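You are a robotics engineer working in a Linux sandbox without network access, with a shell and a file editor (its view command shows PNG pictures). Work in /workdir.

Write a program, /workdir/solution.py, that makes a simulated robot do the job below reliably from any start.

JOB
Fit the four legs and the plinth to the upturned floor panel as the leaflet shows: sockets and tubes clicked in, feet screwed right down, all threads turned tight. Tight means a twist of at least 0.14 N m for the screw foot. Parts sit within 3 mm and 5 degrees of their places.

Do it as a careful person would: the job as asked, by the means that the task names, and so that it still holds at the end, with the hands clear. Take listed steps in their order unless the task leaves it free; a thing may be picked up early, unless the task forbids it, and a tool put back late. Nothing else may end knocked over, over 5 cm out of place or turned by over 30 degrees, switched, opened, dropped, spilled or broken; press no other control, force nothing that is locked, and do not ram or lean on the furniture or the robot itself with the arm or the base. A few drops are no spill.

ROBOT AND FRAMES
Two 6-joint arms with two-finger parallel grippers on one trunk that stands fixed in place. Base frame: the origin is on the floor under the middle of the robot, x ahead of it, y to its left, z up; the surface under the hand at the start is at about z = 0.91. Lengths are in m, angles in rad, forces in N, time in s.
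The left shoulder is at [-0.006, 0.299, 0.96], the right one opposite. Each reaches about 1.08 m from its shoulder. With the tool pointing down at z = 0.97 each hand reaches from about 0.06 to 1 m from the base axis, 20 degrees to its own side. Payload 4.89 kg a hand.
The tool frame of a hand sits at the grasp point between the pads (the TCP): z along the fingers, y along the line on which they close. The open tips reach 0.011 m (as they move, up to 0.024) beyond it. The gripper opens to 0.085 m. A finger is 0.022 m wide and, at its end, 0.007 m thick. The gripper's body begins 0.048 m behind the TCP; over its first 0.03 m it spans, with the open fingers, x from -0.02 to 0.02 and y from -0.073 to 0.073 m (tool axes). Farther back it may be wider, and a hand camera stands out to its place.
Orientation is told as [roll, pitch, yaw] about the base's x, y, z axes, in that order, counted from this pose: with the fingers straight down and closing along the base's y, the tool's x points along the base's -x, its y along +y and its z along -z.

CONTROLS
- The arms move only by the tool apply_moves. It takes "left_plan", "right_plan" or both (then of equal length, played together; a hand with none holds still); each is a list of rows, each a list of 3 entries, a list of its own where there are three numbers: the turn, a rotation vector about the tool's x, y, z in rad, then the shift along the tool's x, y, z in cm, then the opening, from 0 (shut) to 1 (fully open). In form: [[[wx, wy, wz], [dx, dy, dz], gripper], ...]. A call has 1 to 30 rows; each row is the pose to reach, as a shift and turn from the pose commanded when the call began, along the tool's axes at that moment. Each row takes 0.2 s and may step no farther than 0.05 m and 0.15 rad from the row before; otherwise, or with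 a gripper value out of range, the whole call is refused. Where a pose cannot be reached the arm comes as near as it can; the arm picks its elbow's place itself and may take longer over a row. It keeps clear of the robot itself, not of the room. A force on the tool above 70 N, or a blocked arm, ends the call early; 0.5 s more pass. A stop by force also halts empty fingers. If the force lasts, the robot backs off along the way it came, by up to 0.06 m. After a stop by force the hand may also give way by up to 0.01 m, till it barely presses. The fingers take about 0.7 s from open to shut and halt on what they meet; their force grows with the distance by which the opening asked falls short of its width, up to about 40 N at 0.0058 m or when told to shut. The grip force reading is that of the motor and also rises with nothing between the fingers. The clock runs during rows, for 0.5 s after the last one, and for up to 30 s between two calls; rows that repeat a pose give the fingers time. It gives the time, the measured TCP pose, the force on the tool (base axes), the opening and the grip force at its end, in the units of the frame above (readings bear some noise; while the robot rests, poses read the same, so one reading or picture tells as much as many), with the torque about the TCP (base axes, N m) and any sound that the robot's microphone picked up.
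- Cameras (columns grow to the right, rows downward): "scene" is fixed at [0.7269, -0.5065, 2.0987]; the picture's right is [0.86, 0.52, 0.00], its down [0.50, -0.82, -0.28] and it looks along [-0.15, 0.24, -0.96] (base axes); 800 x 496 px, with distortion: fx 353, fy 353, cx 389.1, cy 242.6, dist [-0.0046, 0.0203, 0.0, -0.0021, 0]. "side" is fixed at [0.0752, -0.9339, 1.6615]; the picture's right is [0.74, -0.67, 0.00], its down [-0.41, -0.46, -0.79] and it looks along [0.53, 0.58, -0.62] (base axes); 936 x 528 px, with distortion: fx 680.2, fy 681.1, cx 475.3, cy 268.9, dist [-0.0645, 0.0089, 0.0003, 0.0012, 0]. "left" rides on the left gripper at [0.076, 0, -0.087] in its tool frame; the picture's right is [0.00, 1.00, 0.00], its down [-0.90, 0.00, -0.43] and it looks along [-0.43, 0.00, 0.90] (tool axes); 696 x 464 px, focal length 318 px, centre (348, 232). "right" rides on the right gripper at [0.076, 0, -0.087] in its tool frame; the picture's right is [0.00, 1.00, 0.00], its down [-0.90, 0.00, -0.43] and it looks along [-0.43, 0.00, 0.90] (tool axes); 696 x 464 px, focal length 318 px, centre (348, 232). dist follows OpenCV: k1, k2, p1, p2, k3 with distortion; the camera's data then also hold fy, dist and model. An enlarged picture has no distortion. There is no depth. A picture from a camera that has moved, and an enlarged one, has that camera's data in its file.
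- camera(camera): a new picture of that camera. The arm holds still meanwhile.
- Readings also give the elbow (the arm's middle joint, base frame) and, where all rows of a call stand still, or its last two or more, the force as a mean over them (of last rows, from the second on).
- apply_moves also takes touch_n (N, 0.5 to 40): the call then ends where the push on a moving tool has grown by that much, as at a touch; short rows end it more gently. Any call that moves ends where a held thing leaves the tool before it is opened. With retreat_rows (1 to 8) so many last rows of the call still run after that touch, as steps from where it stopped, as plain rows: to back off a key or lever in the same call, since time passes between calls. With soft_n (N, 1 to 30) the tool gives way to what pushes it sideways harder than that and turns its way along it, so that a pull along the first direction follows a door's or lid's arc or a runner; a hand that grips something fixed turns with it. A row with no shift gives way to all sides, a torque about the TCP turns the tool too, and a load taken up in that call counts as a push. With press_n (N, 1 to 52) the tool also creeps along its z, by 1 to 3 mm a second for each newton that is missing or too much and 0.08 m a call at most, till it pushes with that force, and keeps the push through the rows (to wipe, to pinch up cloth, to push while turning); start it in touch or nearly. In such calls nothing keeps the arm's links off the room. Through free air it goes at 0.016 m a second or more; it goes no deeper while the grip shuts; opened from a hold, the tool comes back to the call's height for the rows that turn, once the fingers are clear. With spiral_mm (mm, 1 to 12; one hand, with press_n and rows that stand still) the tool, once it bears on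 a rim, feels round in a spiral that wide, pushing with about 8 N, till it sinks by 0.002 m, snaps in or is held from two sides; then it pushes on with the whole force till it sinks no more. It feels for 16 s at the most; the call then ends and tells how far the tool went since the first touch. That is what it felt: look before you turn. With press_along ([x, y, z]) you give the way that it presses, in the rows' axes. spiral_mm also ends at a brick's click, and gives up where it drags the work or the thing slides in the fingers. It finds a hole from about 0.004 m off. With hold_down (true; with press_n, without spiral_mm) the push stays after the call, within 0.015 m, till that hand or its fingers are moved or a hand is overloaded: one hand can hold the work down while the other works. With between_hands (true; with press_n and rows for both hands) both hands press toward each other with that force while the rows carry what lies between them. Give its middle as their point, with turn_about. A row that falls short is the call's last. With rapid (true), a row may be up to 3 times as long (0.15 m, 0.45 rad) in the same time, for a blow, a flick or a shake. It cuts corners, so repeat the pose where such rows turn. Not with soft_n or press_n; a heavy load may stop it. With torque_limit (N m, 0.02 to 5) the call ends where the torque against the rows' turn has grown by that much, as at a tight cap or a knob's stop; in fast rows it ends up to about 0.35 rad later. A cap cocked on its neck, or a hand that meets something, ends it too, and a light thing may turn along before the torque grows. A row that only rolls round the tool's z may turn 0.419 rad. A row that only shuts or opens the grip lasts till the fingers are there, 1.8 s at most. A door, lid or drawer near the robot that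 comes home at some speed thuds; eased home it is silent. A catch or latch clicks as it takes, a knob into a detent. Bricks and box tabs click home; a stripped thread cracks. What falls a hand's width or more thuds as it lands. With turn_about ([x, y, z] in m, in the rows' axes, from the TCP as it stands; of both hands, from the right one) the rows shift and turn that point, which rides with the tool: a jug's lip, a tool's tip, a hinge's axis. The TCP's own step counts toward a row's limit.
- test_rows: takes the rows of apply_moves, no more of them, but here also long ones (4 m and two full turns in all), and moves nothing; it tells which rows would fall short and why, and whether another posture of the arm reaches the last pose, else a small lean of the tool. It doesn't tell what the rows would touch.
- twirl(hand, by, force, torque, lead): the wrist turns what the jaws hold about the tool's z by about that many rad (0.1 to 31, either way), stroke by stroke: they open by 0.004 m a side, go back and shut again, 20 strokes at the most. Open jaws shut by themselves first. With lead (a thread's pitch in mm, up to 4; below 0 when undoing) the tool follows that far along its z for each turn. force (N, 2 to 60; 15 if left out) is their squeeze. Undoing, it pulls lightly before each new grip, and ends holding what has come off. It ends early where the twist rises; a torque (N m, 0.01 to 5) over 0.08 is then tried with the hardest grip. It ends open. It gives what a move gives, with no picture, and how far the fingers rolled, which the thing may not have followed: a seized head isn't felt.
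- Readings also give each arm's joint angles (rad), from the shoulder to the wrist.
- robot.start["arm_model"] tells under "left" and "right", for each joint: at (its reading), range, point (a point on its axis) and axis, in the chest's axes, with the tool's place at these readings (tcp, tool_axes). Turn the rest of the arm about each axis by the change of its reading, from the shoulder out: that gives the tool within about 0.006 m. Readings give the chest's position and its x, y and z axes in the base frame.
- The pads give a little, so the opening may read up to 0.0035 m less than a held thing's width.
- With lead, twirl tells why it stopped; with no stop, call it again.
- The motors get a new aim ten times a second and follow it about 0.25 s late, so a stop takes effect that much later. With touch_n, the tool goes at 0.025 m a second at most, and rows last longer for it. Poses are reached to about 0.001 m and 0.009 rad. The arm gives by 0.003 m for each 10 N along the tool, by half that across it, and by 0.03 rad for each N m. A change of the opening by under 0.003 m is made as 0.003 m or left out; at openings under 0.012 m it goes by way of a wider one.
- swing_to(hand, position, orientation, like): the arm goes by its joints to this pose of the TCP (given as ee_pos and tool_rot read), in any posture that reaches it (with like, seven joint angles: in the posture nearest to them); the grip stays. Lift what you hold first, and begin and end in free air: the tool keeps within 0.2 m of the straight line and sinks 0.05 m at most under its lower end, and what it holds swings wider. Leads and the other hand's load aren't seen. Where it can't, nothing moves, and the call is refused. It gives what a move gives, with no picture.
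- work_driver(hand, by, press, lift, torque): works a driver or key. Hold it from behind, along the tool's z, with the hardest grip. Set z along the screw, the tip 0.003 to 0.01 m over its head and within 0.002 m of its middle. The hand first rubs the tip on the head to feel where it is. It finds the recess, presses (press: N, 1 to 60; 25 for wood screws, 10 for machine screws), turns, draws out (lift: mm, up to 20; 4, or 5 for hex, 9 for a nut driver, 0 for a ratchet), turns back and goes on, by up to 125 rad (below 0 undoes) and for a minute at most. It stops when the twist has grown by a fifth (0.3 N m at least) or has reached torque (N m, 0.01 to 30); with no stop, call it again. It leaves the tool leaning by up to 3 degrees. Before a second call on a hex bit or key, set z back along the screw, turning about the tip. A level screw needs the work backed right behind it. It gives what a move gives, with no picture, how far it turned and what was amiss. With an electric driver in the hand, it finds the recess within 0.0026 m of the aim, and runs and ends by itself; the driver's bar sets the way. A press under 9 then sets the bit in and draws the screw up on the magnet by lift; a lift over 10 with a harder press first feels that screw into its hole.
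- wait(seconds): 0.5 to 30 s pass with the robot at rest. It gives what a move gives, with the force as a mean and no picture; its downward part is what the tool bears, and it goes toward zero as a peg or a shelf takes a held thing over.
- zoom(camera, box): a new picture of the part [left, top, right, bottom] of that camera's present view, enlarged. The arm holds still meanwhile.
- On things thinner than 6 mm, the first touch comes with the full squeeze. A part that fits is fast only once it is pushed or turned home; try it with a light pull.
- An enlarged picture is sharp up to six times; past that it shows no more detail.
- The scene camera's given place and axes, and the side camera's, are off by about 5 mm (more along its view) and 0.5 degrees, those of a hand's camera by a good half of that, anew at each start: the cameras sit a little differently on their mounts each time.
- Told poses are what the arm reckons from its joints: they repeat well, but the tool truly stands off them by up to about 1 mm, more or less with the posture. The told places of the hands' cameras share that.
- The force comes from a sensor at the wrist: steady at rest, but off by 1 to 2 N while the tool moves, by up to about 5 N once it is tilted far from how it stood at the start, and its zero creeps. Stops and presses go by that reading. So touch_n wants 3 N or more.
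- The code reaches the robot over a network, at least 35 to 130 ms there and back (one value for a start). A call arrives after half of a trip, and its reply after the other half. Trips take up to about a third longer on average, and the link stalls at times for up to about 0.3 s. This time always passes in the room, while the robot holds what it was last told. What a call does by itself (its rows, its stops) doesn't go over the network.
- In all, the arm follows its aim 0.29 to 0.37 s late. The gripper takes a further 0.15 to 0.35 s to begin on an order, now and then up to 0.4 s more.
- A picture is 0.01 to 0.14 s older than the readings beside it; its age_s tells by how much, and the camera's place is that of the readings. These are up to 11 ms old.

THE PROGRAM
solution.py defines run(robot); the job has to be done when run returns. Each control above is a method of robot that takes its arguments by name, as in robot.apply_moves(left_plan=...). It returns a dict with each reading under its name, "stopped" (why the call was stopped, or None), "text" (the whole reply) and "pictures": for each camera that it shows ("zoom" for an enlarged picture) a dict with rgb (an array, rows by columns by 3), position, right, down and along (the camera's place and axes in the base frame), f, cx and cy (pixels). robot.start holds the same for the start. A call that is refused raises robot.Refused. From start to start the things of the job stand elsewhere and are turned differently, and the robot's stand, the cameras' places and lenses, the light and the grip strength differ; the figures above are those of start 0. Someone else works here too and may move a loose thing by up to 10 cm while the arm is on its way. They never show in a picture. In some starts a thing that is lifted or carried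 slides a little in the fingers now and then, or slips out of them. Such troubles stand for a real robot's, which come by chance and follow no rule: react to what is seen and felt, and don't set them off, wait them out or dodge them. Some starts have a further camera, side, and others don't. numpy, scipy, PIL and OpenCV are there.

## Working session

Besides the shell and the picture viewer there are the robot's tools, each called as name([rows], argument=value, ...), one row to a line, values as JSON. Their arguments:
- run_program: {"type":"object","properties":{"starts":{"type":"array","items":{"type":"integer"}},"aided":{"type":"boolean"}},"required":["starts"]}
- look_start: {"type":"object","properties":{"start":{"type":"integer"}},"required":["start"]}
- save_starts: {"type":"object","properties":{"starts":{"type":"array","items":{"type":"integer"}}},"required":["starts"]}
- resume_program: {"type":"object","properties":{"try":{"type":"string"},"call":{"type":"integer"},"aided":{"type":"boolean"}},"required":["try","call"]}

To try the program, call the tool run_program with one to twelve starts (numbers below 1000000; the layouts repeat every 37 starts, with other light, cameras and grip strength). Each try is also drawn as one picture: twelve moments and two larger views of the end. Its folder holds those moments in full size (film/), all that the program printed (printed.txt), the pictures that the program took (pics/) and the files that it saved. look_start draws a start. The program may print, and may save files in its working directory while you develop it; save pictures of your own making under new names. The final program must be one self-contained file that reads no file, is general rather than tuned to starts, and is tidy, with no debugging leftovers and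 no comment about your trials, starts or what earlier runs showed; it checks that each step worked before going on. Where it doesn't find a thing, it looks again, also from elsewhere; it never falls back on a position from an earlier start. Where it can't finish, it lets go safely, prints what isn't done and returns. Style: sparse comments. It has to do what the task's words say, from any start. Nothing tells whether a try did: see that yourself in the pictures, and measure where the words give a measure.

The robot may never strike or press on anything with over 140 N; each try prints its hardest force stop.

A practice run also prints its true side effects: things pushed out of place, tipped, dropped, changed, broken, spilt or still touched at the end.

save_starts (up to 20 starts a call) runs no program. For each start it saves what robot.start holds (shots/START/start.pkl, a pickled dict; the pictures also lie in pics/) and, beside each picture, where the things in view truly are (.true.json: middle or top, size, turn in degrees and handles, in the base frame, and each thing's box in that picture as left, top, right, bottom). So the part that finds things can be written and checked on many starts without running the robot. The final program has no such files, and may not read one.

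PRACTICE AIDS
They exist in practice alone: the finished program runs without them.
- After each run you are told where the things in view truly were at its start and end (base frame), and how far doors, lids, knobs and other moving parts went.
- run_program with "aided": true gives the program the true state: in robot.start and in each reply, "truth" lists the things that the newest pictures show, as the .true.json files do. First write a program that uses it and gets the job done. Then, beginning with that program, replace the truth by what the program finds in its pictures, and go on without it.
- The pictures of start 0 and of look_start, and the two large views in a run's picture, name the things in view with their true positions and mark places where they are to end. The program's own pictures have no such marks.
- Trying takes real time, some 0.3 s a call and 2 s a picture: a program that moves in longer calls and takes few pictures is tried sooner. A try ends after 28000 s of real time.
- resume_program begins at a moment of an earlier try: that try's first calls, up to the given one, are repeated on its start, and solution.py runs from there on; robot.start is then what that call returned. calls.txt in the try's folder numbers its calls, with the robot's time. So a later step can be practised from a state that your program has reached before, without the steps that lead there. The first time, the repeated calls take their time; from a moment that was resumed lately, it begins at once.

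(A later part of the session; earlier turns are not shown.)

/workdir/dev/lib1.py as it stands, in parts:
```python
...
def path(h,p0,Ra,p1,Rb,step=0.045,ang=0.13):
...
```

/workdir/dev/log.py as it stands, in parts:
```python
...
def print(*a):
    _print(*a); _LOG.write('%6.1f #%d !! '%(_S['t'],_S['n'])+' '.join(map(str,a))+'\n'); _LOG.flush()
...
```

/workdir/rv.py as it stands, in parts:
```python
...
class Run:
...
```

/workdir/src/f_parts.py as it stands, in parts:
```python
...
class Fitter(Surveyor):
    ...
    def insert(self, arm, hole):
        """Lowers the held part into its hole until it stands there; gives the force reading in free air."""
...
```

```bash
cd /workdir && for d in runs/032_start1{15,16,26,27,28,29,31,32,33}; do grep -E " (nip|twist|tighten|held turn) " $d/log.txt | awk '{ if($4=="tighten") printf "\n[%s %s] ",$5,$6; else if($4=="held") printf "h%s%s ",$8,($9?"*":""); else if($4=="twist") printf "=%s ",$5; else printf "%s ",$5}' | tr -d ']' ; done; echo; python3 - <<'E'
import pickle,sys
sys.path.insert(0,'/workdir')
from rv import *
r=Run('032_start127'); print([t for t in r.pics[120]['truth'] if 'foot' in t['name']][0])
E
```

```text
[0.26 70.0 h0.43* 0.14 0.22 0.22 0.22 0.23 0.24 0.23 0.23 0.6 =0.61 
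[12.0 70.0 h0.44* 0.21 0.21 0.24 0.21 0.25 =0.26 
[0.26 70.0 h0.28* 0.24 0.24 0.22 0.24 0.23 0.68 =0.69 
[0.26 70.0 h0.54* 0.23 0.24 0.25 0.23 0.23 0.23 0.26 =0.27 
[0.26 70.0 h0.25* 0.17 0.25 0.25 0.25 0.21 0.24 0.24 0.24 0.43 =0.44 
[36.0 70.0 h0.58* 0.21 0.23 0.2 0.19 0.2 0.25 0.2 0.19 0.18 =0.23 
[0.26 70.0 h0.44* 0.17 0.21 0.22 0.22 0.25 =0.27 
[0.26 80.0 h0.24* 0.25 0.34 =0.36 
[36.0 70.0 h0.04* 0.2 0.24 0.21 0.1 0.48 =0.53 
[24.0 70.0 h0.41* 0.15 0.21 0.25 =0.23 
[0.26 70.0 h0.44* 0.21 0.23 0.24 0.24 0.24 0.48 =0.48 
[0.26 80.0 h0.6* 0.22 0.23 0.24 0.25 0.25 0.25 0.26 =0.27 
[0.26 70.0 h0.97* 0.15 0.24 0.23 0.24 0.25 =0.26 
[36.0 70.0 h1.03* 0.05 0.2 0.21 0.19 0.22 0.23 0.25 =0.27 
[0.26 70.0 h0.75* 0.23 0.23 0.26 =0.25 
[0.26 70.0 h0.52* 0.22 0.24 0.25 0.25 0.25 0.24 0.21 0.78 =0.8 
[24.0 70.0 h0.7* 0.27 =0.27 
[36.0 70.0 h0.37* 0.29 =0.23 
[0.26 80.0 h0.53* 0.23 0.24 0.25 0.25 0.25 =0.26 
[0.26 70.0 h0.84* 0.24 0.24 0.23 0.24 0.25 0.25 0.53 =0.54 
[0.26 70.0 h0.79* 0.2 0.21 0.22 0.23 0.23 0.22 0.23 0.21 0.45 =0.46 
[0.26 70.0 h0.2* 0.23 0.22 0.24 0.23 0.24 0.25 0.25 =0.26 
[0.26 70.0 h0.13* 0.24 0.25 0.27 =0.27 
[0.26 70.0 h0.25* 0.07 0.25 =0.26 
[48.0 70.0 h0.44* 0.1 0.23 0.21 0.28 =0.28 
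[12.0 70.0 h0.18* 0.39 =0.36 
[0.26 70.0 h0.44* 0.25 =0.25 
[0.26 70.0 h0.49* 0.11 0.26 =0.27 
[24.0 70.0 h0.52* 0.13 0.28 =0.23 
[12.0 70.0 h0.42* 0.22 0.23 0.23 0.24 0.24 0.24 0.25 0.24 0.25 =0.25 
[0.26 70.0 h0.17* 0.25 0.25 0.23 0.24 0.24 0.24 0.24 0.55 =0.55 
[0.26 70.0 h0.14* 0.24 0.24 0.26 =0.27 
[0.26 70.0 h0.75* 0.12 0.22 0.24 0.22 0.24 0.24 0.24 0.48 =0.49 
[24.0 70.0 h0.74* 0.11 0.22 0.24 0.25 =0.26 
[0.26 70.0 h0.42* 0.17 0.21 0.21 0.22 0.21 0.23 0.24 0.1 0.55 =0.56 
[0.26 70.0 h0.76* 0.14 0.23 0.24 0.26 =0.27 
{'name': 'screw foot', 'centre': [0.683, 0.03, 1.062], 'size': [0.049, 0.049, 0.051], 'yaw': -104.0, 'tilt': 0, 'foot_top_z': [1.036, 1.087]}
```

```bash
cd /workdir && ls && wc -l src/*.py
```

```text
__pycache__
bak
build.sh
det.sh
dev
dump.py
ed.py
final.sh
lg.sh
mk_pl.py
mont.py
near.py
off.py
pics
pl
res.sh
runs
rv.py
shots
solution.py
src
start0
t_det.py
t_far.py
t_ins.py
t_lab.py
t_lo.py
t_meet.py
t_pan.py
t_park.py
t_pix.py
t_pl.py
t_pl2.py
t_pl3.py
t_pl4.py
t_plan.py
t_plan2.py
t_plan3.py
t_pls.py
t_ring.py
t_tight.py
t_tight2.py
t_tight3.py
t_tight4.py
t_tmp.py
t_tone.py
t_tr.py
t_v.py
t_when.py
t_x.py
   184 src/a_geometry.py
   157 src/b_arms.py
   454 src/c_vision.py
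   230 src/d_cell.py
   153 src/e_survey.py
   338 src/f_parts.py
   147 src/g_feet.py
   350 src/h_plinth.py
    72 src/z_job.py
  2085 total
```

```bash
cd /workdir && cat src/e_survey.py
```

```text
# ---------------------------------------------------------------- keeping track of things

class Surveyor(Cell):
    """Finds the things of the job and follows them when they move."""

    def arm_for(self, point):
        return self.arms[int(point[1] < 0)]

    def scenery(self, *skip):
        """All known bodies as they hide things in a picture, with what the hands hold."""
        held = [Body(b.shape, arm.T @ b.T) for arm in self.arms for b in arm.load if b not in skip]
        return self.bodies(skip + (SHELF,)) + held

    def ground_views(self, centre):
        arm = self.arm_for(centre)
        self.clear_away(self.other(arm))
        offsets = [(-0.17, 0, 0.33), (0, 0.15 * arm.side, 0.33), (0.12, 0, 0.33), (0, -0.17 * arm.side, 0.33)]
        return self.views(arm, centre * [1, 1, 0] + PANEL_Z * EZ, offsets, across=EX)

    def plinth_views(self, arm, centre, facing=pose()):
        self.clear_away(self.other(arm))
        side = np.sign(facing[:3, 1] @ (arm.shoulder - centre))
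        return self.views(arm, centre, [(-0.28, 0.1 * side, 0.28), (-0.05, 0.22 * side, 0.3)] @ facing[:3, :3].T)

    def take_stock(self):
        self.locate_panel()
        self.furniture[TRAY], self.shifted = UNSEEN, True
        self.survey()

    def survey(self):
        """Finds the tray, the plinth and the loose parts round the panel."""
        middle, sides, plinth_views = self.panel[:3, 3], [], []
        for arm in self.arms:
            sides.append(self.ground_views(middle + 0.35 * arm.side * EY))
            plinth_views += [] if self.plinth_fitted else self.plinth_views(arm, middle + [0.27, 0.04, 0.05])
        self.furniture[TRAY] = Body(TRAY, find_tray(sides[0] + sides[1], self.panel))
        if not self.plinth_fitted and self.spot_plinth(plinth_views, middle + 0.3 * EX, 0.22):
            self.furniture.setdefault(STAND, Body(STAND, self.plinth))
        for arm, pictures in zip(self.arms, sides):
            self.list_parts(pictures, middle + 0.38 * arm.side * EY)
        self.shifted = False

    def spot_plinth(self, pictures, centre, reach):
        others, agreement = self.scenery(*PLINTH), 0
        if self.plinth is not None:
            plinth, agreement = fit_plinth(pictures, upright(self.plinth), others)
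        if agreement < 0.4:
            on_panel = Body(PANEL, self.panel).distance(np.array([(*centre[:2], PANEL_Z)]))[0] < 0.001
            plinth, agreement = find_plinth(pictures, centre, (PANEL_Z,) if on_panel else (TRAY_Z, TABLE_Z), reach, others)
        log('plinth', agreement, plinth[:3, 3], np.degrees(rotvec(plinth)), plinth=plinth)
        if agreement > 0.35:
            self.plinth = plinth
        return agreement > 0.35

    def list_parts(self, pictures, centre, half=(0.28, 0.21)):
        self.loose = [b for b in self.loose if (np.abs(b.middle - centre)[:2] > half).any()]
        for score, part in find_parts(pictures, centre, half, self.scenery()) if len(pictures) > 1 else ():
            if score > (1.2 if any(norm(part.middle - spot) < 0.03 for spot in self.vacant) else 0.7):
                part.score = score
                self.loose.append(part)
        ranked = sorted(self.loose, key=lambda b: -b.score)
        self.loose = [b for shape in PARTS for b in [b for b in ranked if b.shape is shape][:self.lacking(shape)]]
        log('listed', centre, found=[(b.shape.name, round(b.score, 2)) for b in self.loose])

    def lacking(self, shape):
        return len(HOLES) - len(self.fitted[shape]) - sum(b.shape is shape for arm in self.arms for b in arm.load)

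    def look_over(self, centre, half=(0.2, 0.2)):
        self.list_parts(self.ground_views(centre), centre, half)

    def update_stock(self, shape):
        """Looks again where something went amiss, and all over the table if no such part is known."""
        if self.disturbed:
            self.refind_panel()
        if self.shifted:
            self.survey()
        while self.disturbed:
            self.look_over(self.disturbed.pop())
        for x, y in ((0, 0.36), (0, -0.36), (0, 0), (0.3, 0.36), (0.3, -0.36), (0.3, 0), (0, -0.7)):
            if any(b.shape is shape for b in self.loose):
                return
            self.look_over(self.panel[:3, 3] + [x, y, 0], (0.28, 0.21))
        if not any(b.shape is shape for b in self.loose):
            raise Mishap(f'no {shape.name} was found')

    def doubt(self, part, why):
        self.disturbed.append(part.middle)
        return Mishap(f'a {part.shape.name} {why}')

    def inspect(self, arm, part):
        """Measures a loose part from nearby."""
        pictures = self.views(arm, part.middle, [(-0.1, 0, 0.18), (0, -0.11 * arm.side, 0.18)])
        others = self.scenery(part)
        seen, agreement = fit_part(pictures, part, others)
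        if part.shape is TUBE:
            ringed, clear = by_rings(pictures, seen, others)
            if clear > 0.03:
                seen, agreement = fit_part(pictures, ringed, others, (0.003, 0.002, 0.002))
        else:
            seen, agreement = refit_part(pictures, seen, [part.shape], others)
        log('inspect', part.shape.name, agreement, 1e3 * (seen.middle - part.middle), body=seen)
        if agreement < 0.5:
            self.vacant.append(part.middle)
            raise self.doubt(part, 'is no longer where it was')
        part.T = seen.T
        return pictures

    def follow_panel(self, pictures, *guesses):
        reaches = (0.014, 0.01) * bool(guesses) + (0.008, 0.005, 0.003, 0.002)
        panel, agreement = max((fit(pictures, [PANEL, BORES], T, (0.006, 0.006, 0, 0, 0, 0.02), self.scenery(PANEL, TRAY), reaches)
                                for T in (self.panel, *guesses)), key=lambda f: f[1])
        log('panel', agreement, 1e3 * (panel - self.panel)[:2, 3])
        if agreement > 0.45:
            self.panel = panel
        return agreement > 0.45

    def follow_leg(self, pictures, hole):
        """Shifts the panel to where the top of that leg is seen; gives how much too high this is, or None."""
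        self.follow_panel(pictures)
        stack = [shape for shape in PARTS if hole in self.fitted[shape]]
        shape, T = (stack[-1], self.seat(stack[-1], hole)) if stack else (BORE, self.panel @ pose(HOLES[hole]))
        others = self.scenery(PANEL, TRAY, *[(s, hole) for s in stack])
        seen, agreement = max((fit(pictures, [shape], along(EZ, height) @ T, (0.005, 0.005, 0.003 if shape is FOOT else 0.0007, 0, 0, 0),
                                   others, (0.008, 0.005, 0.003, 0.002, 0.0015))
                               for height in ((0, THREAD / 2, THREAD) if shape is FOOT else (0,))), key=lambda f: f[1])
        log('target', agreement, 1e3 * (seen - T)[:3, 3])
        if agreement < 0.35:
            return None
        self.panel = pose((seen - T)[:3, 3] * [1, 1, 0]) @ self.panel
        return (seen - T)[2, 3]

    def check_leg(self, hole):
        """Looks at a leg from two sides; gives the arm nearest to it and how much too high its top is."""
        for _ in range(2):
            top = self.seat(FOOT if hole in self.fitted[TUBE] else TUBE, hole)[:3, 3]
            arm = self.arm_for(top)
            self.clear_away(self.other(arm))
            height = self.follow_leg(self.views(arm, top + 0.02 * EZ, [(-0.16, 0, 0.16), (-0.02, 0.16 * arm.side, 0.16)]), hole)
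            if height is not None:
                return arm, height
            self.refind_panel()
        raise Mishap('a leg is not as it should be')

    def refind_panel(self):
        middle = self.panel[:3, 3]
        arm = next((a for a in (self.arm_for(middle), *self.arms) if not a.load), self.arms[0])
        self.clear_away(self.other(arm))
        pictures = self.views(arm, middle, [(-0.15, 0, 0.42), (0, 0.12 * arm.side, 0.40)], across=EY)
        before = self.panel
        if not self.follow_panel(pictures, find_panel(pictures, before, 0.12, 0.6)[0]):
            raise Mishap('the panel is not where it was')
        self.shifted |= norm(self.panel[:2, 3] - before[:2, 3]) > 0.01
```

```bash
cd /workdir && cat src/g_feet.py
```

```text
# ---------------------------------------------------------------- screwing the feet down

TIGHT = 0.22
FOOT_LEANS, SPIN_STEP, NIP_STEPS = rad([0, -12, 12, -24, 24, -36, 36, -48, 48, -56, 56]), np.pi / 32, 4


class Screwer(Fitter):
    """Screws feet down with one hand and tightens them while the other holds the tube."""

    def foot_grips(self, arm, hole, bulk=None, height=0.0):
        """Tool poses round a foot, by lean and clockwise spin, and which of them are free."""
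        spins = self.seat(FOOT, hole) @ turn(EZ, -np.arange(64) * SPIN_STEP) @ along(EZ, 0.044 + height)
        T = spins @ (turn(EY, FOOT_LEANS) @ TOP @ along(EZ, -0.011))[:, None]
        free = arm.clearance(T, HOLD[FOOT].width + 0.016, self.bodies([(FOOT, hole)]), bulk) > 0.003
        return T, free & arm.solve(T @ along(EZ, -0.035))[1] & (np.abs(arm.solve(T)[0][..., 5]) < 2.9)

    def stroke(self, arm, hole, height):
        """Where a long free turn of the hand round a foot begins, and its angle."""
        T, free = self.foot_grips(arm, hole, self.other(arm).bulk(), height)
        angles = (np.cumprod([np.roll(free, -k, 1) for k in range(64)], 0).sum(0) - 2) * SPIN_STEP
        best = np.unravel_index((angles - 2.5 * np.abs(FOOT_LEANS)[:, None] - self.reluctance(T)).argmax(), free.shape)
        return np.roll(T, -1, 1)[best], angles[best]

    def take(self, arm, T, width, back=0.035):
        """Comes up to a fitted part with open fingers."""
        arm.opening = width + 0.016
        self.tried.append(T)
        self.travel(arm, T @ along(EZ, -back))
        if not self.reach({arm: T}, 6):
            raise Mishap(f'the {arm.name} hand met something at a leg')
        self.tried.pop()

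    def squeeze(self, arm, width):
        self.grip(0, arm)
        if abs(arm.gap - width) > 0.004:
            raise Mishap(f'the {arm.name} hand did not grip the leg')

    def round_foot(self, hole, T, angle, step, lead=PITCH):
        seat = self.seat(FOOT, hole)
        angles = np.linspace(0, angle, int(np.ceil(angle / step)) + 1)
        return seat @ turn(EZ, -angles) @ along(EZ, -lead * angles / (2 * np.pi)) @ inv(seat) @ T

    def twist(self, arm, hole):
        return (arm.torque + np.cross((arm.T - self.seat(FOOT, hole))[:3, 3], arm.force))[2]

    def nip(self, arm, hole, free):
        """Turns the gripped foot on in small steps and lets go; tells whether it was tight."""
        for _ in range(9):
            self.play({arm: self.round_foot(hole, arm.T, 0.02, 0.02, 0)[1:]})
            twist = self.twist(arm, hole)
            log('nip', twist - free)
            if twist - free > TIGHT + 0.03:
                break
        self.grip(HOLD[FOOT].width + 0.014, arm)
        log('twist', twist - self.twist(arm, hole))
        return twist - self.twist(arm, hole) > TIGHT

    def run_down(self, arm, hole, height):
        """Turns a foot that stands that much too high until it is down."""
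        width = HOLD[FOOT].width
        start, angle = self.stroke(arm, hole, height)
        if angle < 1:
            raise Mishap('there is no room to turn a foot')
        log('stroke', angle, np.degrees(np.arccos(-start[2, 2] * 0.99999)), 1e3 * height)
        self.take(arm, start, width)
        needed = 2 * np.pi * height / PITCH + 1
        strokes = int(np.ceil(needed / angle))
        for done in np.arange(strokes) * needed / strokes:
            rows = self.round_foot(hole, along(EZ, -done * PITCH / (2 * np.pi)) @ start, needed / strokes, 0.25 if start[2, 2] < -0.999 else 0.15)
            if done:
                self.travel_round(arm, hole, rows[0])
            self.squeeze(arm, width)
            stopped = self.play({arm: rows[1:]}, rapid=True, torque_limit=0.35)
            log('turned', needed / strokes, arm.force, stopped=stopped and stopped[:40])
            self.grip(width + 0.014, arm)
            if stopped:
                break
        self.move(arm, arm.T @ along(EZ, -0.035))

    def travel_round(self, arm, hole, T):
        """Turns the open hand back round the foot to that pose."""
        change = T @ inv(arm.T)
        angle = np.arctan2(change[1, 0], change[0, 0]) % (2 * np.pi)
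        self.play({arm: self.round_foot(hole, T, angle, 0.35 if T[2, 2] < -0.999 else 0.15, 0)[::-1]}, rapid=True)

    def plan_tightening(self, hole):
        """The arm that holds the tube and its pose, and where the other's short stroke begins."""
        hold, best = HOLD[TUBE], (np.inf,)
        grips = grid(rad([-90, -80, -70, -60, 60, 70, 80, 90]), [0.072, 0.089, 0.097], [0], np.arange(36) * np.pi / 18, [0], [0])
        T = self.seat(TUBE, hole) @ turn(EZ, grips[:, 3]) @ hold.tool(grips) @ along(EZ, -0.011)
        for holder in self.arms:
            arm = self.other(holder)
            strokes, free = self.foot_grips(arm, hole)
            balls = np.concatenate(arm.balls(strokes[free], HOLD[FOOT].width + 0.016), 1)
            balls = balls[:, balls[..., 3].max(0, initial=0) > 0.005] * PADDING
            effort = np.where(free, strain(arm, strokes) + 1.5 * np.abs(FOOT_LEANS)[:, None], np.inf) + self.reluctance(strokes)
            room = np.min([self.room(holder, T @ along(EZ, -back), hold.width + spare, [(TUBE, hole)])
                           for back, spare in ((0, 0), (0, 0.016), (0.025, 0.016), (0.05, 0.016))], 0)
            cost = np.where(room > 0.003, strain(holder, T) + 100 * (0.009 - room).clip(0), np.inf) + self.reluctance(T)
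            for i in np.argsort(cost):
                if cost[i] + effort.min() >= best[0] - 0.1:
                    break
                gaps = ball_gap(balls, np.concatenate(holder.balls(T[i], hold.width + 0.016))[None] * PADDING)
                total = effort.copy()
                total[free] += np.where(gaps > 0.008, 100 * (0.03 - gaps).clip(0), np.inf)
                total = np.max([np.roll(total, -k, 1) for k in range(NIP_STEPS)], 0)
                if cost[i] + total.min() < best[0]:
                    best = cost[i] + total.min(), holder, T[i], strokes[np.unravel_index(total.argmin(), free.shape)]
        if best[0] == np.inf:
            raise Mishap('there is no room for both hands at a leg')
        return best[1:]

    def tighten(self, hole):
        holder, T, start = self.plan_tightening(hole)
        arm, width = self.other(holder), HOLD[FOOT].width
        log('tighten', np.degrees(np.arccos(-start[2, 2] * 0.99999)), np.degrees(np.arccos(-T[2, 2])), holder=holder.name)
        self.clear_away(arm)
        self.take(holder, T, HOLD[TUBE].width, 0.05)
        self.squeeze(holder, HOLD[TUBE].width)
        self.take(arm, start, width)
        rows, tight = self.round_foot(hole, start, 0.15, 0.02, 0), False
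        for _ in range(24):
            free = self.twist(arm, hole)
            self.squeeze(arm, width)
            stopped = self.play({arm: rows[1:]}, torque_limit=0.12)
            log('held turn', np.degrees(rotvec(inv(start) @ arm.T)), stopped=stopped and stopped[:40])
            if stopped and self.nip(arm, hole, free):
                tight = True
                break
            self.grip(width + 0.014, arm)
            self.move(arm, start)
        self.grip(HOLD[TUBE].width + 0.016, holder)
        self.move(arm, arm.T @ along(EZ, -0.035))
        self.clear_away(arm)
        self.move(holder, holder.T @ along(EZ, -0.05))
        return tight

    def screw_down(self, hole):
        for _ in range(3):
            arm, height = self.check_leg(hole)
            if height < 0.0012:
                break
            self.run_down(arm, hole, min(height + 0.001, THREAD))
        if not self.tighten(hole) or self.check_leg(hole)[1] > 0.0025:
            raise Mishap('a foot is not yet down and tight')
        self.secured.add((FOOT, hole))
```

```bash
cd /workdir && cat src/a_geometry.py src/b_arms.py
```

```text
"""Fits sockets, tubes, plinth and feet to the upturned floor panel, in the leaflet's order."""
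import contextlib
import itertools
from collections import namedtuple
from functools import cached_property

import cv2
import numpy as np
from scipy.spatial.transform import Rotation

EX, EY, EZ = np.eye(3)
rad = np.radians
norm = np.linalg.norm


class Mishap(Exception):
    """A step that did not work and may be tried again."""


# numpy raises ValueError where a search is left without candidates.
TROUBLES = (Mishap, ValueError)


# ---------------------------------------------------------------- geometry

def unit(v):
    return v / np.maximum(norm(v, axis=-1, keepdims=True), 1e-12)


def pose(p=(0, 0, 0), R=np.eye(3)):
    p = np.asarray(p, float)
    T = np.zeros(np.broadcast_shapes(p.shape[:-1], R.shape[:-2]) + (4, 4))
    T[..., :3, :3], T[..., :3, 3], T[..., 3, 3] = R, p, 1
    return T


def turn(axis, angle=1.0):
    v = np.asarray(angle, float)[..., None] * axis
    return pose(R=Rotation.from_rotvec(v.reshape(-1, 3)).as_matrix().reshape(v.shape + (3,)))


def along(axis, distance):
    return pose(np.asarray(distance, float)[..., None] * axis)


def inv(T):
    return np.linalg.inv(T)


def place(T, points):
    return points @ np.swapaxes(T[..., :3, :3], -1, -2) + T[..., None, :3, 3]


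def rotvec(T):
    return Rotation.from_matrix(T[..., :3, :3]).as_rotvec()


def axes(z, x):
    y = unit(np.cross(z, x))
    return np.stack(np.broadcast_arrays(np.cross(y, unit(z)), y, unit(z)), -1)


def heading(angle):
    return np.stack([np.cos(angle), np.sin(angle), np.zeros_like(angle)], -1)


def leaning(tilt, azimuth):
    return np.sin(tilt)[..., None] * heading(azimuth) + np.cos(tilt)[..., None] * EZ


def at_height(T, z):
    return along(EZ, z - T[..., 2, 3]) @ T


def grid(*ranges):
    return np.stack(np.meshgrid(*ranges, indexing='ij'), -1).reshape(-1, len(ranges)).astype(float)


def span(half, step):
    n = round(half / step)
    return np.arange(-n, n + 1) * step


class Solid:
    """A box (three half sizes) or an upright cylinder (radius, half height)."""

    def __init__(self, centre, half):
        self.centre, self.half = np.array(centre, float), np.array(half, float)
        if len(half) == 3:
            self.corners = self.centre + grid([-1, 1], [-1, 1], [-1, 1]) * self.half
        else:
            rim = heading(np.arange(32) * np.pi / 16) * half[0] * 1.003
            self.corners = self.centre + np.r_[rim - half[1] * EZ, rim + half[1] * EZ]

    def distance(self, points):
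        x, y, z = (np.abs(points[..., i] - self.centre[i]) for i in range(3))
        sides = [q - h for q, h in zip((x, y, z) if len(self.half) == 3 else (np.sqrt(x * x + y * y), z), self.half)]
        return np.sqrt(sum(np.maximum(q, 0) ** 2 for q in sides)) + np.minimum(np.maximum.reduce(sides), 0)


class Shape:
    """Solids to keep clear of, convex pieces to be seen, and the tone that they are told by."""

    def __init__(self, name, solids, tone='dark', pieces=None, mouths=(), facing=0):
        self.name, self.solids, self.tone, self.facing = name, solids, tone, facing
        self.mouths = [Shape('mouth', [Solid((0, 0, z), (r, 0))], 'hole', facing=1 if z else -1) for r, z in mouths]
        self.pieces = pieces or [s.corners for s in solids]
        self.corners = np.concatenate(self.pieces)
        self.middle = (self.corners.min(0) + self.corners.max(0)) / 2
        self.height = self.corners[:, 2].max()

    def distance(self, points):
        return np.min([s.distance(points) for s in self.solids], 0)

    @cached_property
    def balls(self):
        balls = []
        for s in self.solids:
            r = min(s.half.min(), 0.008)
            sizes = s.half[[0, 0, 1]] if len(s.half) == 2 else s.half
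            points = s.centre + grid(*[np.linspace(r - h, h - r, 1 + int(min(h, 0.1) / 0.008)) for h in sizes])
            points = np.unique(points[s.distance(points) < -0.6 * r].round(5), axis=0)
            balls.append(np.c_[points, np.full(len(points), r)])
        return np.concatenate(balls)


class Body:
    def __init__(self, shape, T):
        self.shape, self.T = shape, T
        self.score = 0

    @property
    def middle(self):
        return place(self.T, self.shape.middle[None])[0]

    def distance(self, points):
        return self.shape.distance(place(inv(self.T), points))


def turned(name, *sections, mouths=()):
    return Shape(name, [Solid((0, 0, (a + b) / 2), (r, (b - a) / 2)) for r, a, b in sections], mouths=mouths)


def clip_pieces(side):
    arc = heading(rad(np.linspace(-130, 130, 14)))
    ring = [np.array([d * r + z * EZ for d in arc[i:i + 2] for r in (0.0172, 0.021) for z in (-0.008, 0.008)])
            for i in range(13)]
    mount = [Solid((0.036, 0, 0), (0.016, 0.006, 0.006)), Solid((0.0525, 0, 0), (0.0015, 0.020, 0.014))]
    return [piece + side * CLIP_Y * EY + CLIP_Z * EZ for piece in ring + [s.corners for s in mount]]


# Parts have their origin at the end that goes in first. The panel's origin is the middle of its
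# top, x towards FRONT. The plinth's lies under the point between its clips, x towards its board.
TABLE_Z, TRAY_Z, PANEL_Z = 0.910, 0.919, 0.937
HOLES = np.array([(x, y, 0) for x in (0.0448, -0.1055) for y in (0.130, -0.130)])
CLIP_Y, CLIP_Z, BOARD_X, BOARD_TOP = 0.130, 0.0705, 0.062, 0.145
SOCKET = turned('socket', (0.0071, 0, 0.012), (0.028, 0.012, 0.017), (0.02075, 0.017, 0.043), mouths=[(0.0161, 0.043)])
TUBE = turned('tube', (0.0155, 0, 0.114), mouths=[(0.012, 0), (0.012, 0.114)])
FOOT = turned('foot', (0.01165, 0, 0.020), (0.01575, 0.020, 0.037), (0.024, 0.037, 0.051))
LEG = turned('leg', (0.028, 0.0015, 0.0065), (0.02075, 0.0065, 0.0325), (0.0155, 0.0325, 0.12))
PARTS = (SOCKET, TUBE, FOOT)
SEAT = {SOCKET: -0.0105, TUBE: 0.006, FOOT: 0.0995}
THREAD, PITCH = 0.0093, 0.003
PANEL = Shape('panel', [Solid((0, 0, -0.009), (0.150, 0.182, 0.009))], 'grey')
BORE = Shape('hole', [Solid((0, 0, 0), (0.0075, 0))], 'hole')
BORES = Shape('holes', [Solid(h, (0.0075, 0)) for h in HOLES], 'hole')
BOARD = Shape('board', [Solid((BOARD_X, 0, BOARD_TOP / 2), (0.008, 0.2, BOARD_TOP / 2))], 'board')
CLIP = {side: Shape('clip', [Solid((0, side * CLIP_Y, CLIP_Z), (0.0205, 0.008)),
                             Solid((0.036, side * CLIP_Y, CLIP_Z), (0.018, 0.006, 0.006))], pieces=clip_pieces(side))
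        for side in (1, -1)}
PLINTH = (BOARD, CLIP[1], CLIP[-1])
TRAY = Shape('tray', [Solid((0, 0, -0.0045), (0.1675, 0.4, 0.0045))]
             + [Solid((x, y, 0.009), (0.025, 0.08, 0.009)) for x in (0.123, -0.098) for y in (0.305, -0.305)]
             + [Solid((0.012, y, 0.011), (0.011, 0.011)) for y in (0.26, 0.35, -0.26, -0.35)], 'wood')
STAND = Shape('stand', [Solid((BOARD_X, 0, -0.005), (0.04, 0.2, 0.005)), Solid((BOARD_X, 0, 0.01), (0.035, 0.08, 0.012))], 'wood')
LEAFLET = Shape('leaflet', [Solid((0.01, 0, 0.145), (0.02, 0.22, 0.155))], 'grey')
SHELF = Body(Shape('shelf', [Solid((0, 0, 0), (0.2, 0.6, 0.05))], 'wood'), pose((0, 0, 0.80)))
UNSEEN = Body(Shape('unseen', [Solid((0, 0, 0), (0.5, 1, 0.08))]), pose((0.85, 0, 0.99)))


def upright(T):
    """The plinth's pose when it is swung upright about its clips."""
    return pose((T @ along(EZ, CLIP_Z))[:3, 3] - CLIP_Z * EZ, axes(EZ, np.cross(T[:3, 1], EZ)))


# ---------------------------------------------------------------- arms

SHOULDER = np.array([0.06, -0.42, 0.96])
UPPER_ARM, FOREARM, WRIST_SIDE, WRIST_OUT, WRIST_TO_TCP = 0.425, 0.392, 0.134, 0.1, 0.242
JOINT_LOW = np.array([-1.4, -1.0, 0.14, -1.0, 0.25, -3.02])
JOINT_HIGH = np.array([1.6, 1.9, 2.75, 4.6, 2.85, 3.02])
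FULL_GAP = 0.085
PADDING = np.array([1, 1, 1, 1.25])


def tip_reach(gap):
    return np.interp(gap, [0.02, 0.041, 0.049, 0.061, 0.072, 0.085], [0.0245, 0.023, 0.022, 0.019, 0.016, 0.011])


def finger_balls(gap, side):
    tip, inner = tip_reach(gap), gap / 2
    pad = [(inner + 0.002, tip - d, 0.002) for d in (0.002, 0.010, 0.019, 0.028, 0.036)]
    back = [(inner + 0.005, tip - 0.002, 0.002)] + [(inner + 0.0115, tip - d, 0.002) for d in (0.008, 0.020, 0.032)]
    links = np.linspace((inner + 0.022, tip - 0.050, 0.010), (inner / 2 + 0.041, -0.072, 0.011), 3)
    return np.array([(x, side * y, z, r) for y, z, r in pad + back for x in (-0.009, 0, 0.009)]
                    + [(x, side * y, z, r) for y, z, r in links for x in (-0.009, 0.009)])


def hand_balls(gap):
    palm = [(x, y, -0.061, 0.013) for x in (-0.009, 0.009) for y in (-0.03, -0.01, 0.01, 0.03)]
    palm += [(x, side * (gap / 2 + y), z, 0.006) for x in (-0.013, 0, 0.013) for side in (1, -1) for y, z in ((0.004, -0.034), (0, -0.044))]
    body = [(0, 0, -0.112, 0.041)] + [(0, 0, -z, 0.046) for z in (0.145, 0.18, 0.21, 0.245, 0.27)]
    camera = [(0.082, y, -0.096, 0.028) for y in (-0.008, 0.008)] + [(0.055, 0, -0.12, 0.022)]
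    box = [(-0.046, y, z, 0.011) for y in (-0.009, 0.009) for z in (-0.087, -0.112)]
    return np.r_[finger_balls(gap, 1), finger_balls(gap, -1), palm + body + camera + box]


class Arm:
    def __init__(self, name, reading):
        self.name, self.side = name, 1 if name == 'left' else -1
        self.mirror = np.array([1, -self.side, 1])
        self.shoulder = SHOULDER * self.mirror
        self.opening, self.load, self.width, self.lens = FULL_GAP, [], 0, np.zeros(6)
        self.read(reading)

    def read(self, reading):
        R = Rotation.from_euler('xyz', reading[self.name + '_tool_rot']).as_matrix() * [-1, 1, -1]
        self.T = pose(reading[self.name + '_ee_pos'], R)
        self.gap = reading[self.name + '_finger_gap']
        self.force = np.array(reading[self.name + '_wrist_force'])
        self.torque = np.array(reading[self.name + '_wrist_torque'])

    def solve(self, T, slack=0.0):
        """The joint angles for tool poses, and whether these are within reach."""
        x, z, p = (T[..., :3, i] * self.mirror for i in (0, 2, 3))
        wrist = p - WRIST_TO_TCP * z - SHOULDER
        far = np.maximum(np.hypot(wrist[..., 0], wrist[..., 1]), WRIST_SIDE)
        pan = np.arctan2(wrist[..., 1], wrist[..., 0]) - np.arcsin(WRIST_SIDE / far)
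        ahead = heading(pan)
        pitch = np.arctan2(-(z * ahead).sum(-1), -z[..., 2])
        out = np.cos(pitch)[..., None] * ahead - np.sin(pitch)[..., None] * EZ
        wrist = wrist - WRIST_OUT * out
        u, v = (wrist * ahead).sum(-1), wrist[..., 2]
        elbow = np.arccos(np.clip((u * u + v * v - UPPER_ARM ** 2 - FOREARM ** 2) / (2 * UPPER_ARM * FOREARM), -1, 1))
        lift = np.arctan2(u, v) - np.arctan2(FOREARM * np.sin(elbow), UPPER_ARM + FOREARM * np.cos(elbow))
        swing = np.arccos(np.clip((z * np.cross(EZ, ahead)).sum(-1), -1, 1))
        roll = np.arctan2(-(np.cross(z, out) * x).sum(-1), -(out * x).sum(-1))
        q = np.stack([pan, lift, elbow, lift + elbow - pitch, swing, roll], -1)
        return q, ((q > JOINT_LOW - slack) & (q < JOINT_HIGH + slack)).all(-1)

    def forward(self, q):
        """The tool poses for joint angles, and balls that fill the arm's links."""
        pan, lift, elbow, bend, swing, roll = np.moveaxis(q, -1, 0)
        across, pitch = heading(pan + np.pi / 2), lift + elbow - bend
        joint = SHOULDER + UPPER_ARM * leaning(lift, pan)
        end = joint + FOREARM * leaning(lift + elbow, pan)
        out = leaning(pitch + np.pi / 2, pan)
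        wrist = end + WRIST_SIDE * across + WRIST_OUT * out
        z = np.cos(swing)[..., None] * across - np.sin(swing)[..., None] * leaning(pitch, pan)
        x = -np.cos(roll)[..., None] * out - np.sin(roll)[..., None] * np.cross(z, out)
        links = [(SHOULDER + 0.138 * across, joint + 0.138 * across, 0.068, 6), (joint, joint, 0.075, 1),
                 (joint, end, 0.07, 9), (end - 0.015 * across, end + 0.09 * across, 0.05, 4),
                 (wrist - 0.125 * out, wrist - 0.04 * out, 0.05, 3)]
        balls = [np.concatenate([(a + t * (b - a)) * self.mirror, np.full(pan.shape + (1,), r)], -1)
                 for a, b, r, n in links for t in np.linspace(0, 1, n)]
        return pose((wrist + WRIST_TO_TCP * z) * self.mirror, axes(z * self.mirror, x * self.mirror)), np.stack(balls, -2)

    def balls(self, T, gap, load=()):
        local = np.concatenate([hand_balls(gap)] + [np.c_[place(b.T, b.shape.balls[:, :3]), b.shape.balls[:, 3]] for b in load])
        hand = np.concatenate([place(T, local[:, :3]), np.broadcast_to(local[:, 3:], T.shape[:-2] + (len(local), 1))], -1)
        return hand, self.forward(self.solve(T)[0])[1]

    def bulk(self, T=None):
        return np.concatenate(self.balls(self.T if T is None else T, self.gap, self.load))

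    def clearance(self, T, gap, bodies, bulk=None, load=(), slack=0.0):
        """The least distance to the bodies, the table and the other arm's bulk; -1 out of reach."""
        shape, T = T.shape[:-2], T.reshape(-1, 4, 4)
        result = np.full(len(T), -1.0)
        within = np.flatnonzero(self.solve(T, slack)[1])
        for part in np.array_split(within, 1 + len(within) // 400) if len(within) else ():
            hand, links = self.balls(T[part], gap, load)
            balls = np.concatenate([hand, links], 1)
            low, high = (balls[..., :3] - balls[..., 3:]).min(0) - 0.03, (balls[..., :3] + balls[..., 3:]).max(0) + 0.03
            least = np.where(balls[..., 0] > 0.3, balls[..., 2] - TABLE_Z - balls[..., 3], 1).min(1)
            least = np.minimum(least, ball_gap(hand[:, hand[0, :, 3] > 0.02], links[:, :15]))
            for body in bodies:
                corners = place(body.T, body.shape.corners)
                near = balls[:, ((high > corners.min(0)) & (low < corners.max(0))).all(1)]
                if near.size:
                    least = np.minimum(least, (body.distance(near[..., :3]) - near[..., 3]).min(1))
            if bulk is not None:
                near = ((high[:, None] + 0.04 > bulk[:, :3] - bulk[:, 3:]) & (low[:, None] - 0.04 < bulk[:, :3] + bulk[:, 3:])).all(2)
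                if near.any():
                    least = np.minimum(least, ball_gap(balls[:, near.any(1)] * PADDING, bulk[None, near.any(0)] * PADDING) - 0.005)
            result[part] = np.minimum(least, 0.03)
        return result.reshape(shape)

    def trace(self, waypoints):
        """Rows for a way that is straight in the joints between the waypoints."""
        q = self.solve(np.array(waypoints))[0]
        fine = np.concatenate([np.linspace(a, b, 60) for a, b in zip(q, q[1:])])
        T = self.forward(fine)[0]
        steps = inv(T[:-1]) @ T[1:]
        rows = np.r_[0, np.cumsum(np.maximum(norm(steps[:, :3, 3], axis=1) / 0.046, norm(rotvec(steps), axis=1) / 0.135))]
        marks = np.linspace(0, rows[-1], 2 * max(1, int(np.ceil(rows[-1]))) + 1)
        return self.forward(np.stack([np.interp(marks, rows, joint) for joint in fine.T], -1))[0]

    def raised(self, T, height):
        """The pose that much higher, drawn towards the shoulder as far as the reach asks."""
        inward = unit((self.shoulder - T[:3, 3]) * [1, 1, 0])
        options = along(inward, np.arange(0, 0.3, 0.015)) @ along(EZ, height) @ T
        return options[self.solve(options)[1].argmax()]

    def is_at(self, T):
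        miss = inv(T) @ self.T
        return norm(miss[:3, 3]) < 0.008 and norm(rotvec(miss)) < 0.04

    @property
    def holds(self):
        return abs(self.gap - self.width) < 0.004

    @property
    def rest(self):
        return pose((0.36, 0.56 * self.side, 1.26), axes(-EZ, -EX))


def ball_gap(a, b):
    pa, pb = a[..., :3], b[..., :3]
    square = (pa * pa).sum(-1)[..., None] + (pb * pb).sum(-1)[..., None, :] - 2 * pa @ np.swapaxes(pb, -1, -2)
    return (np.sqrt(np.maximum(square, 0)) - a[..., 3:] - b[..., None, :, 3]).min((-1, -2))


def blend(a, b, count):
    change, t = inv(a) @ b, np.linspace(0, 1, count + 1)[1:]
    return a @ along(change[:3, 3], t) @ turn(rotvec(change), t)


def line(a, b, step=0.04, angle=0.13):
    change = inv(a) @ b
    return blend(a, b, int(np.ceil(max(norm(change[:3, 3]) / step, norm(rotvec(change)) / angle, 1))))
```

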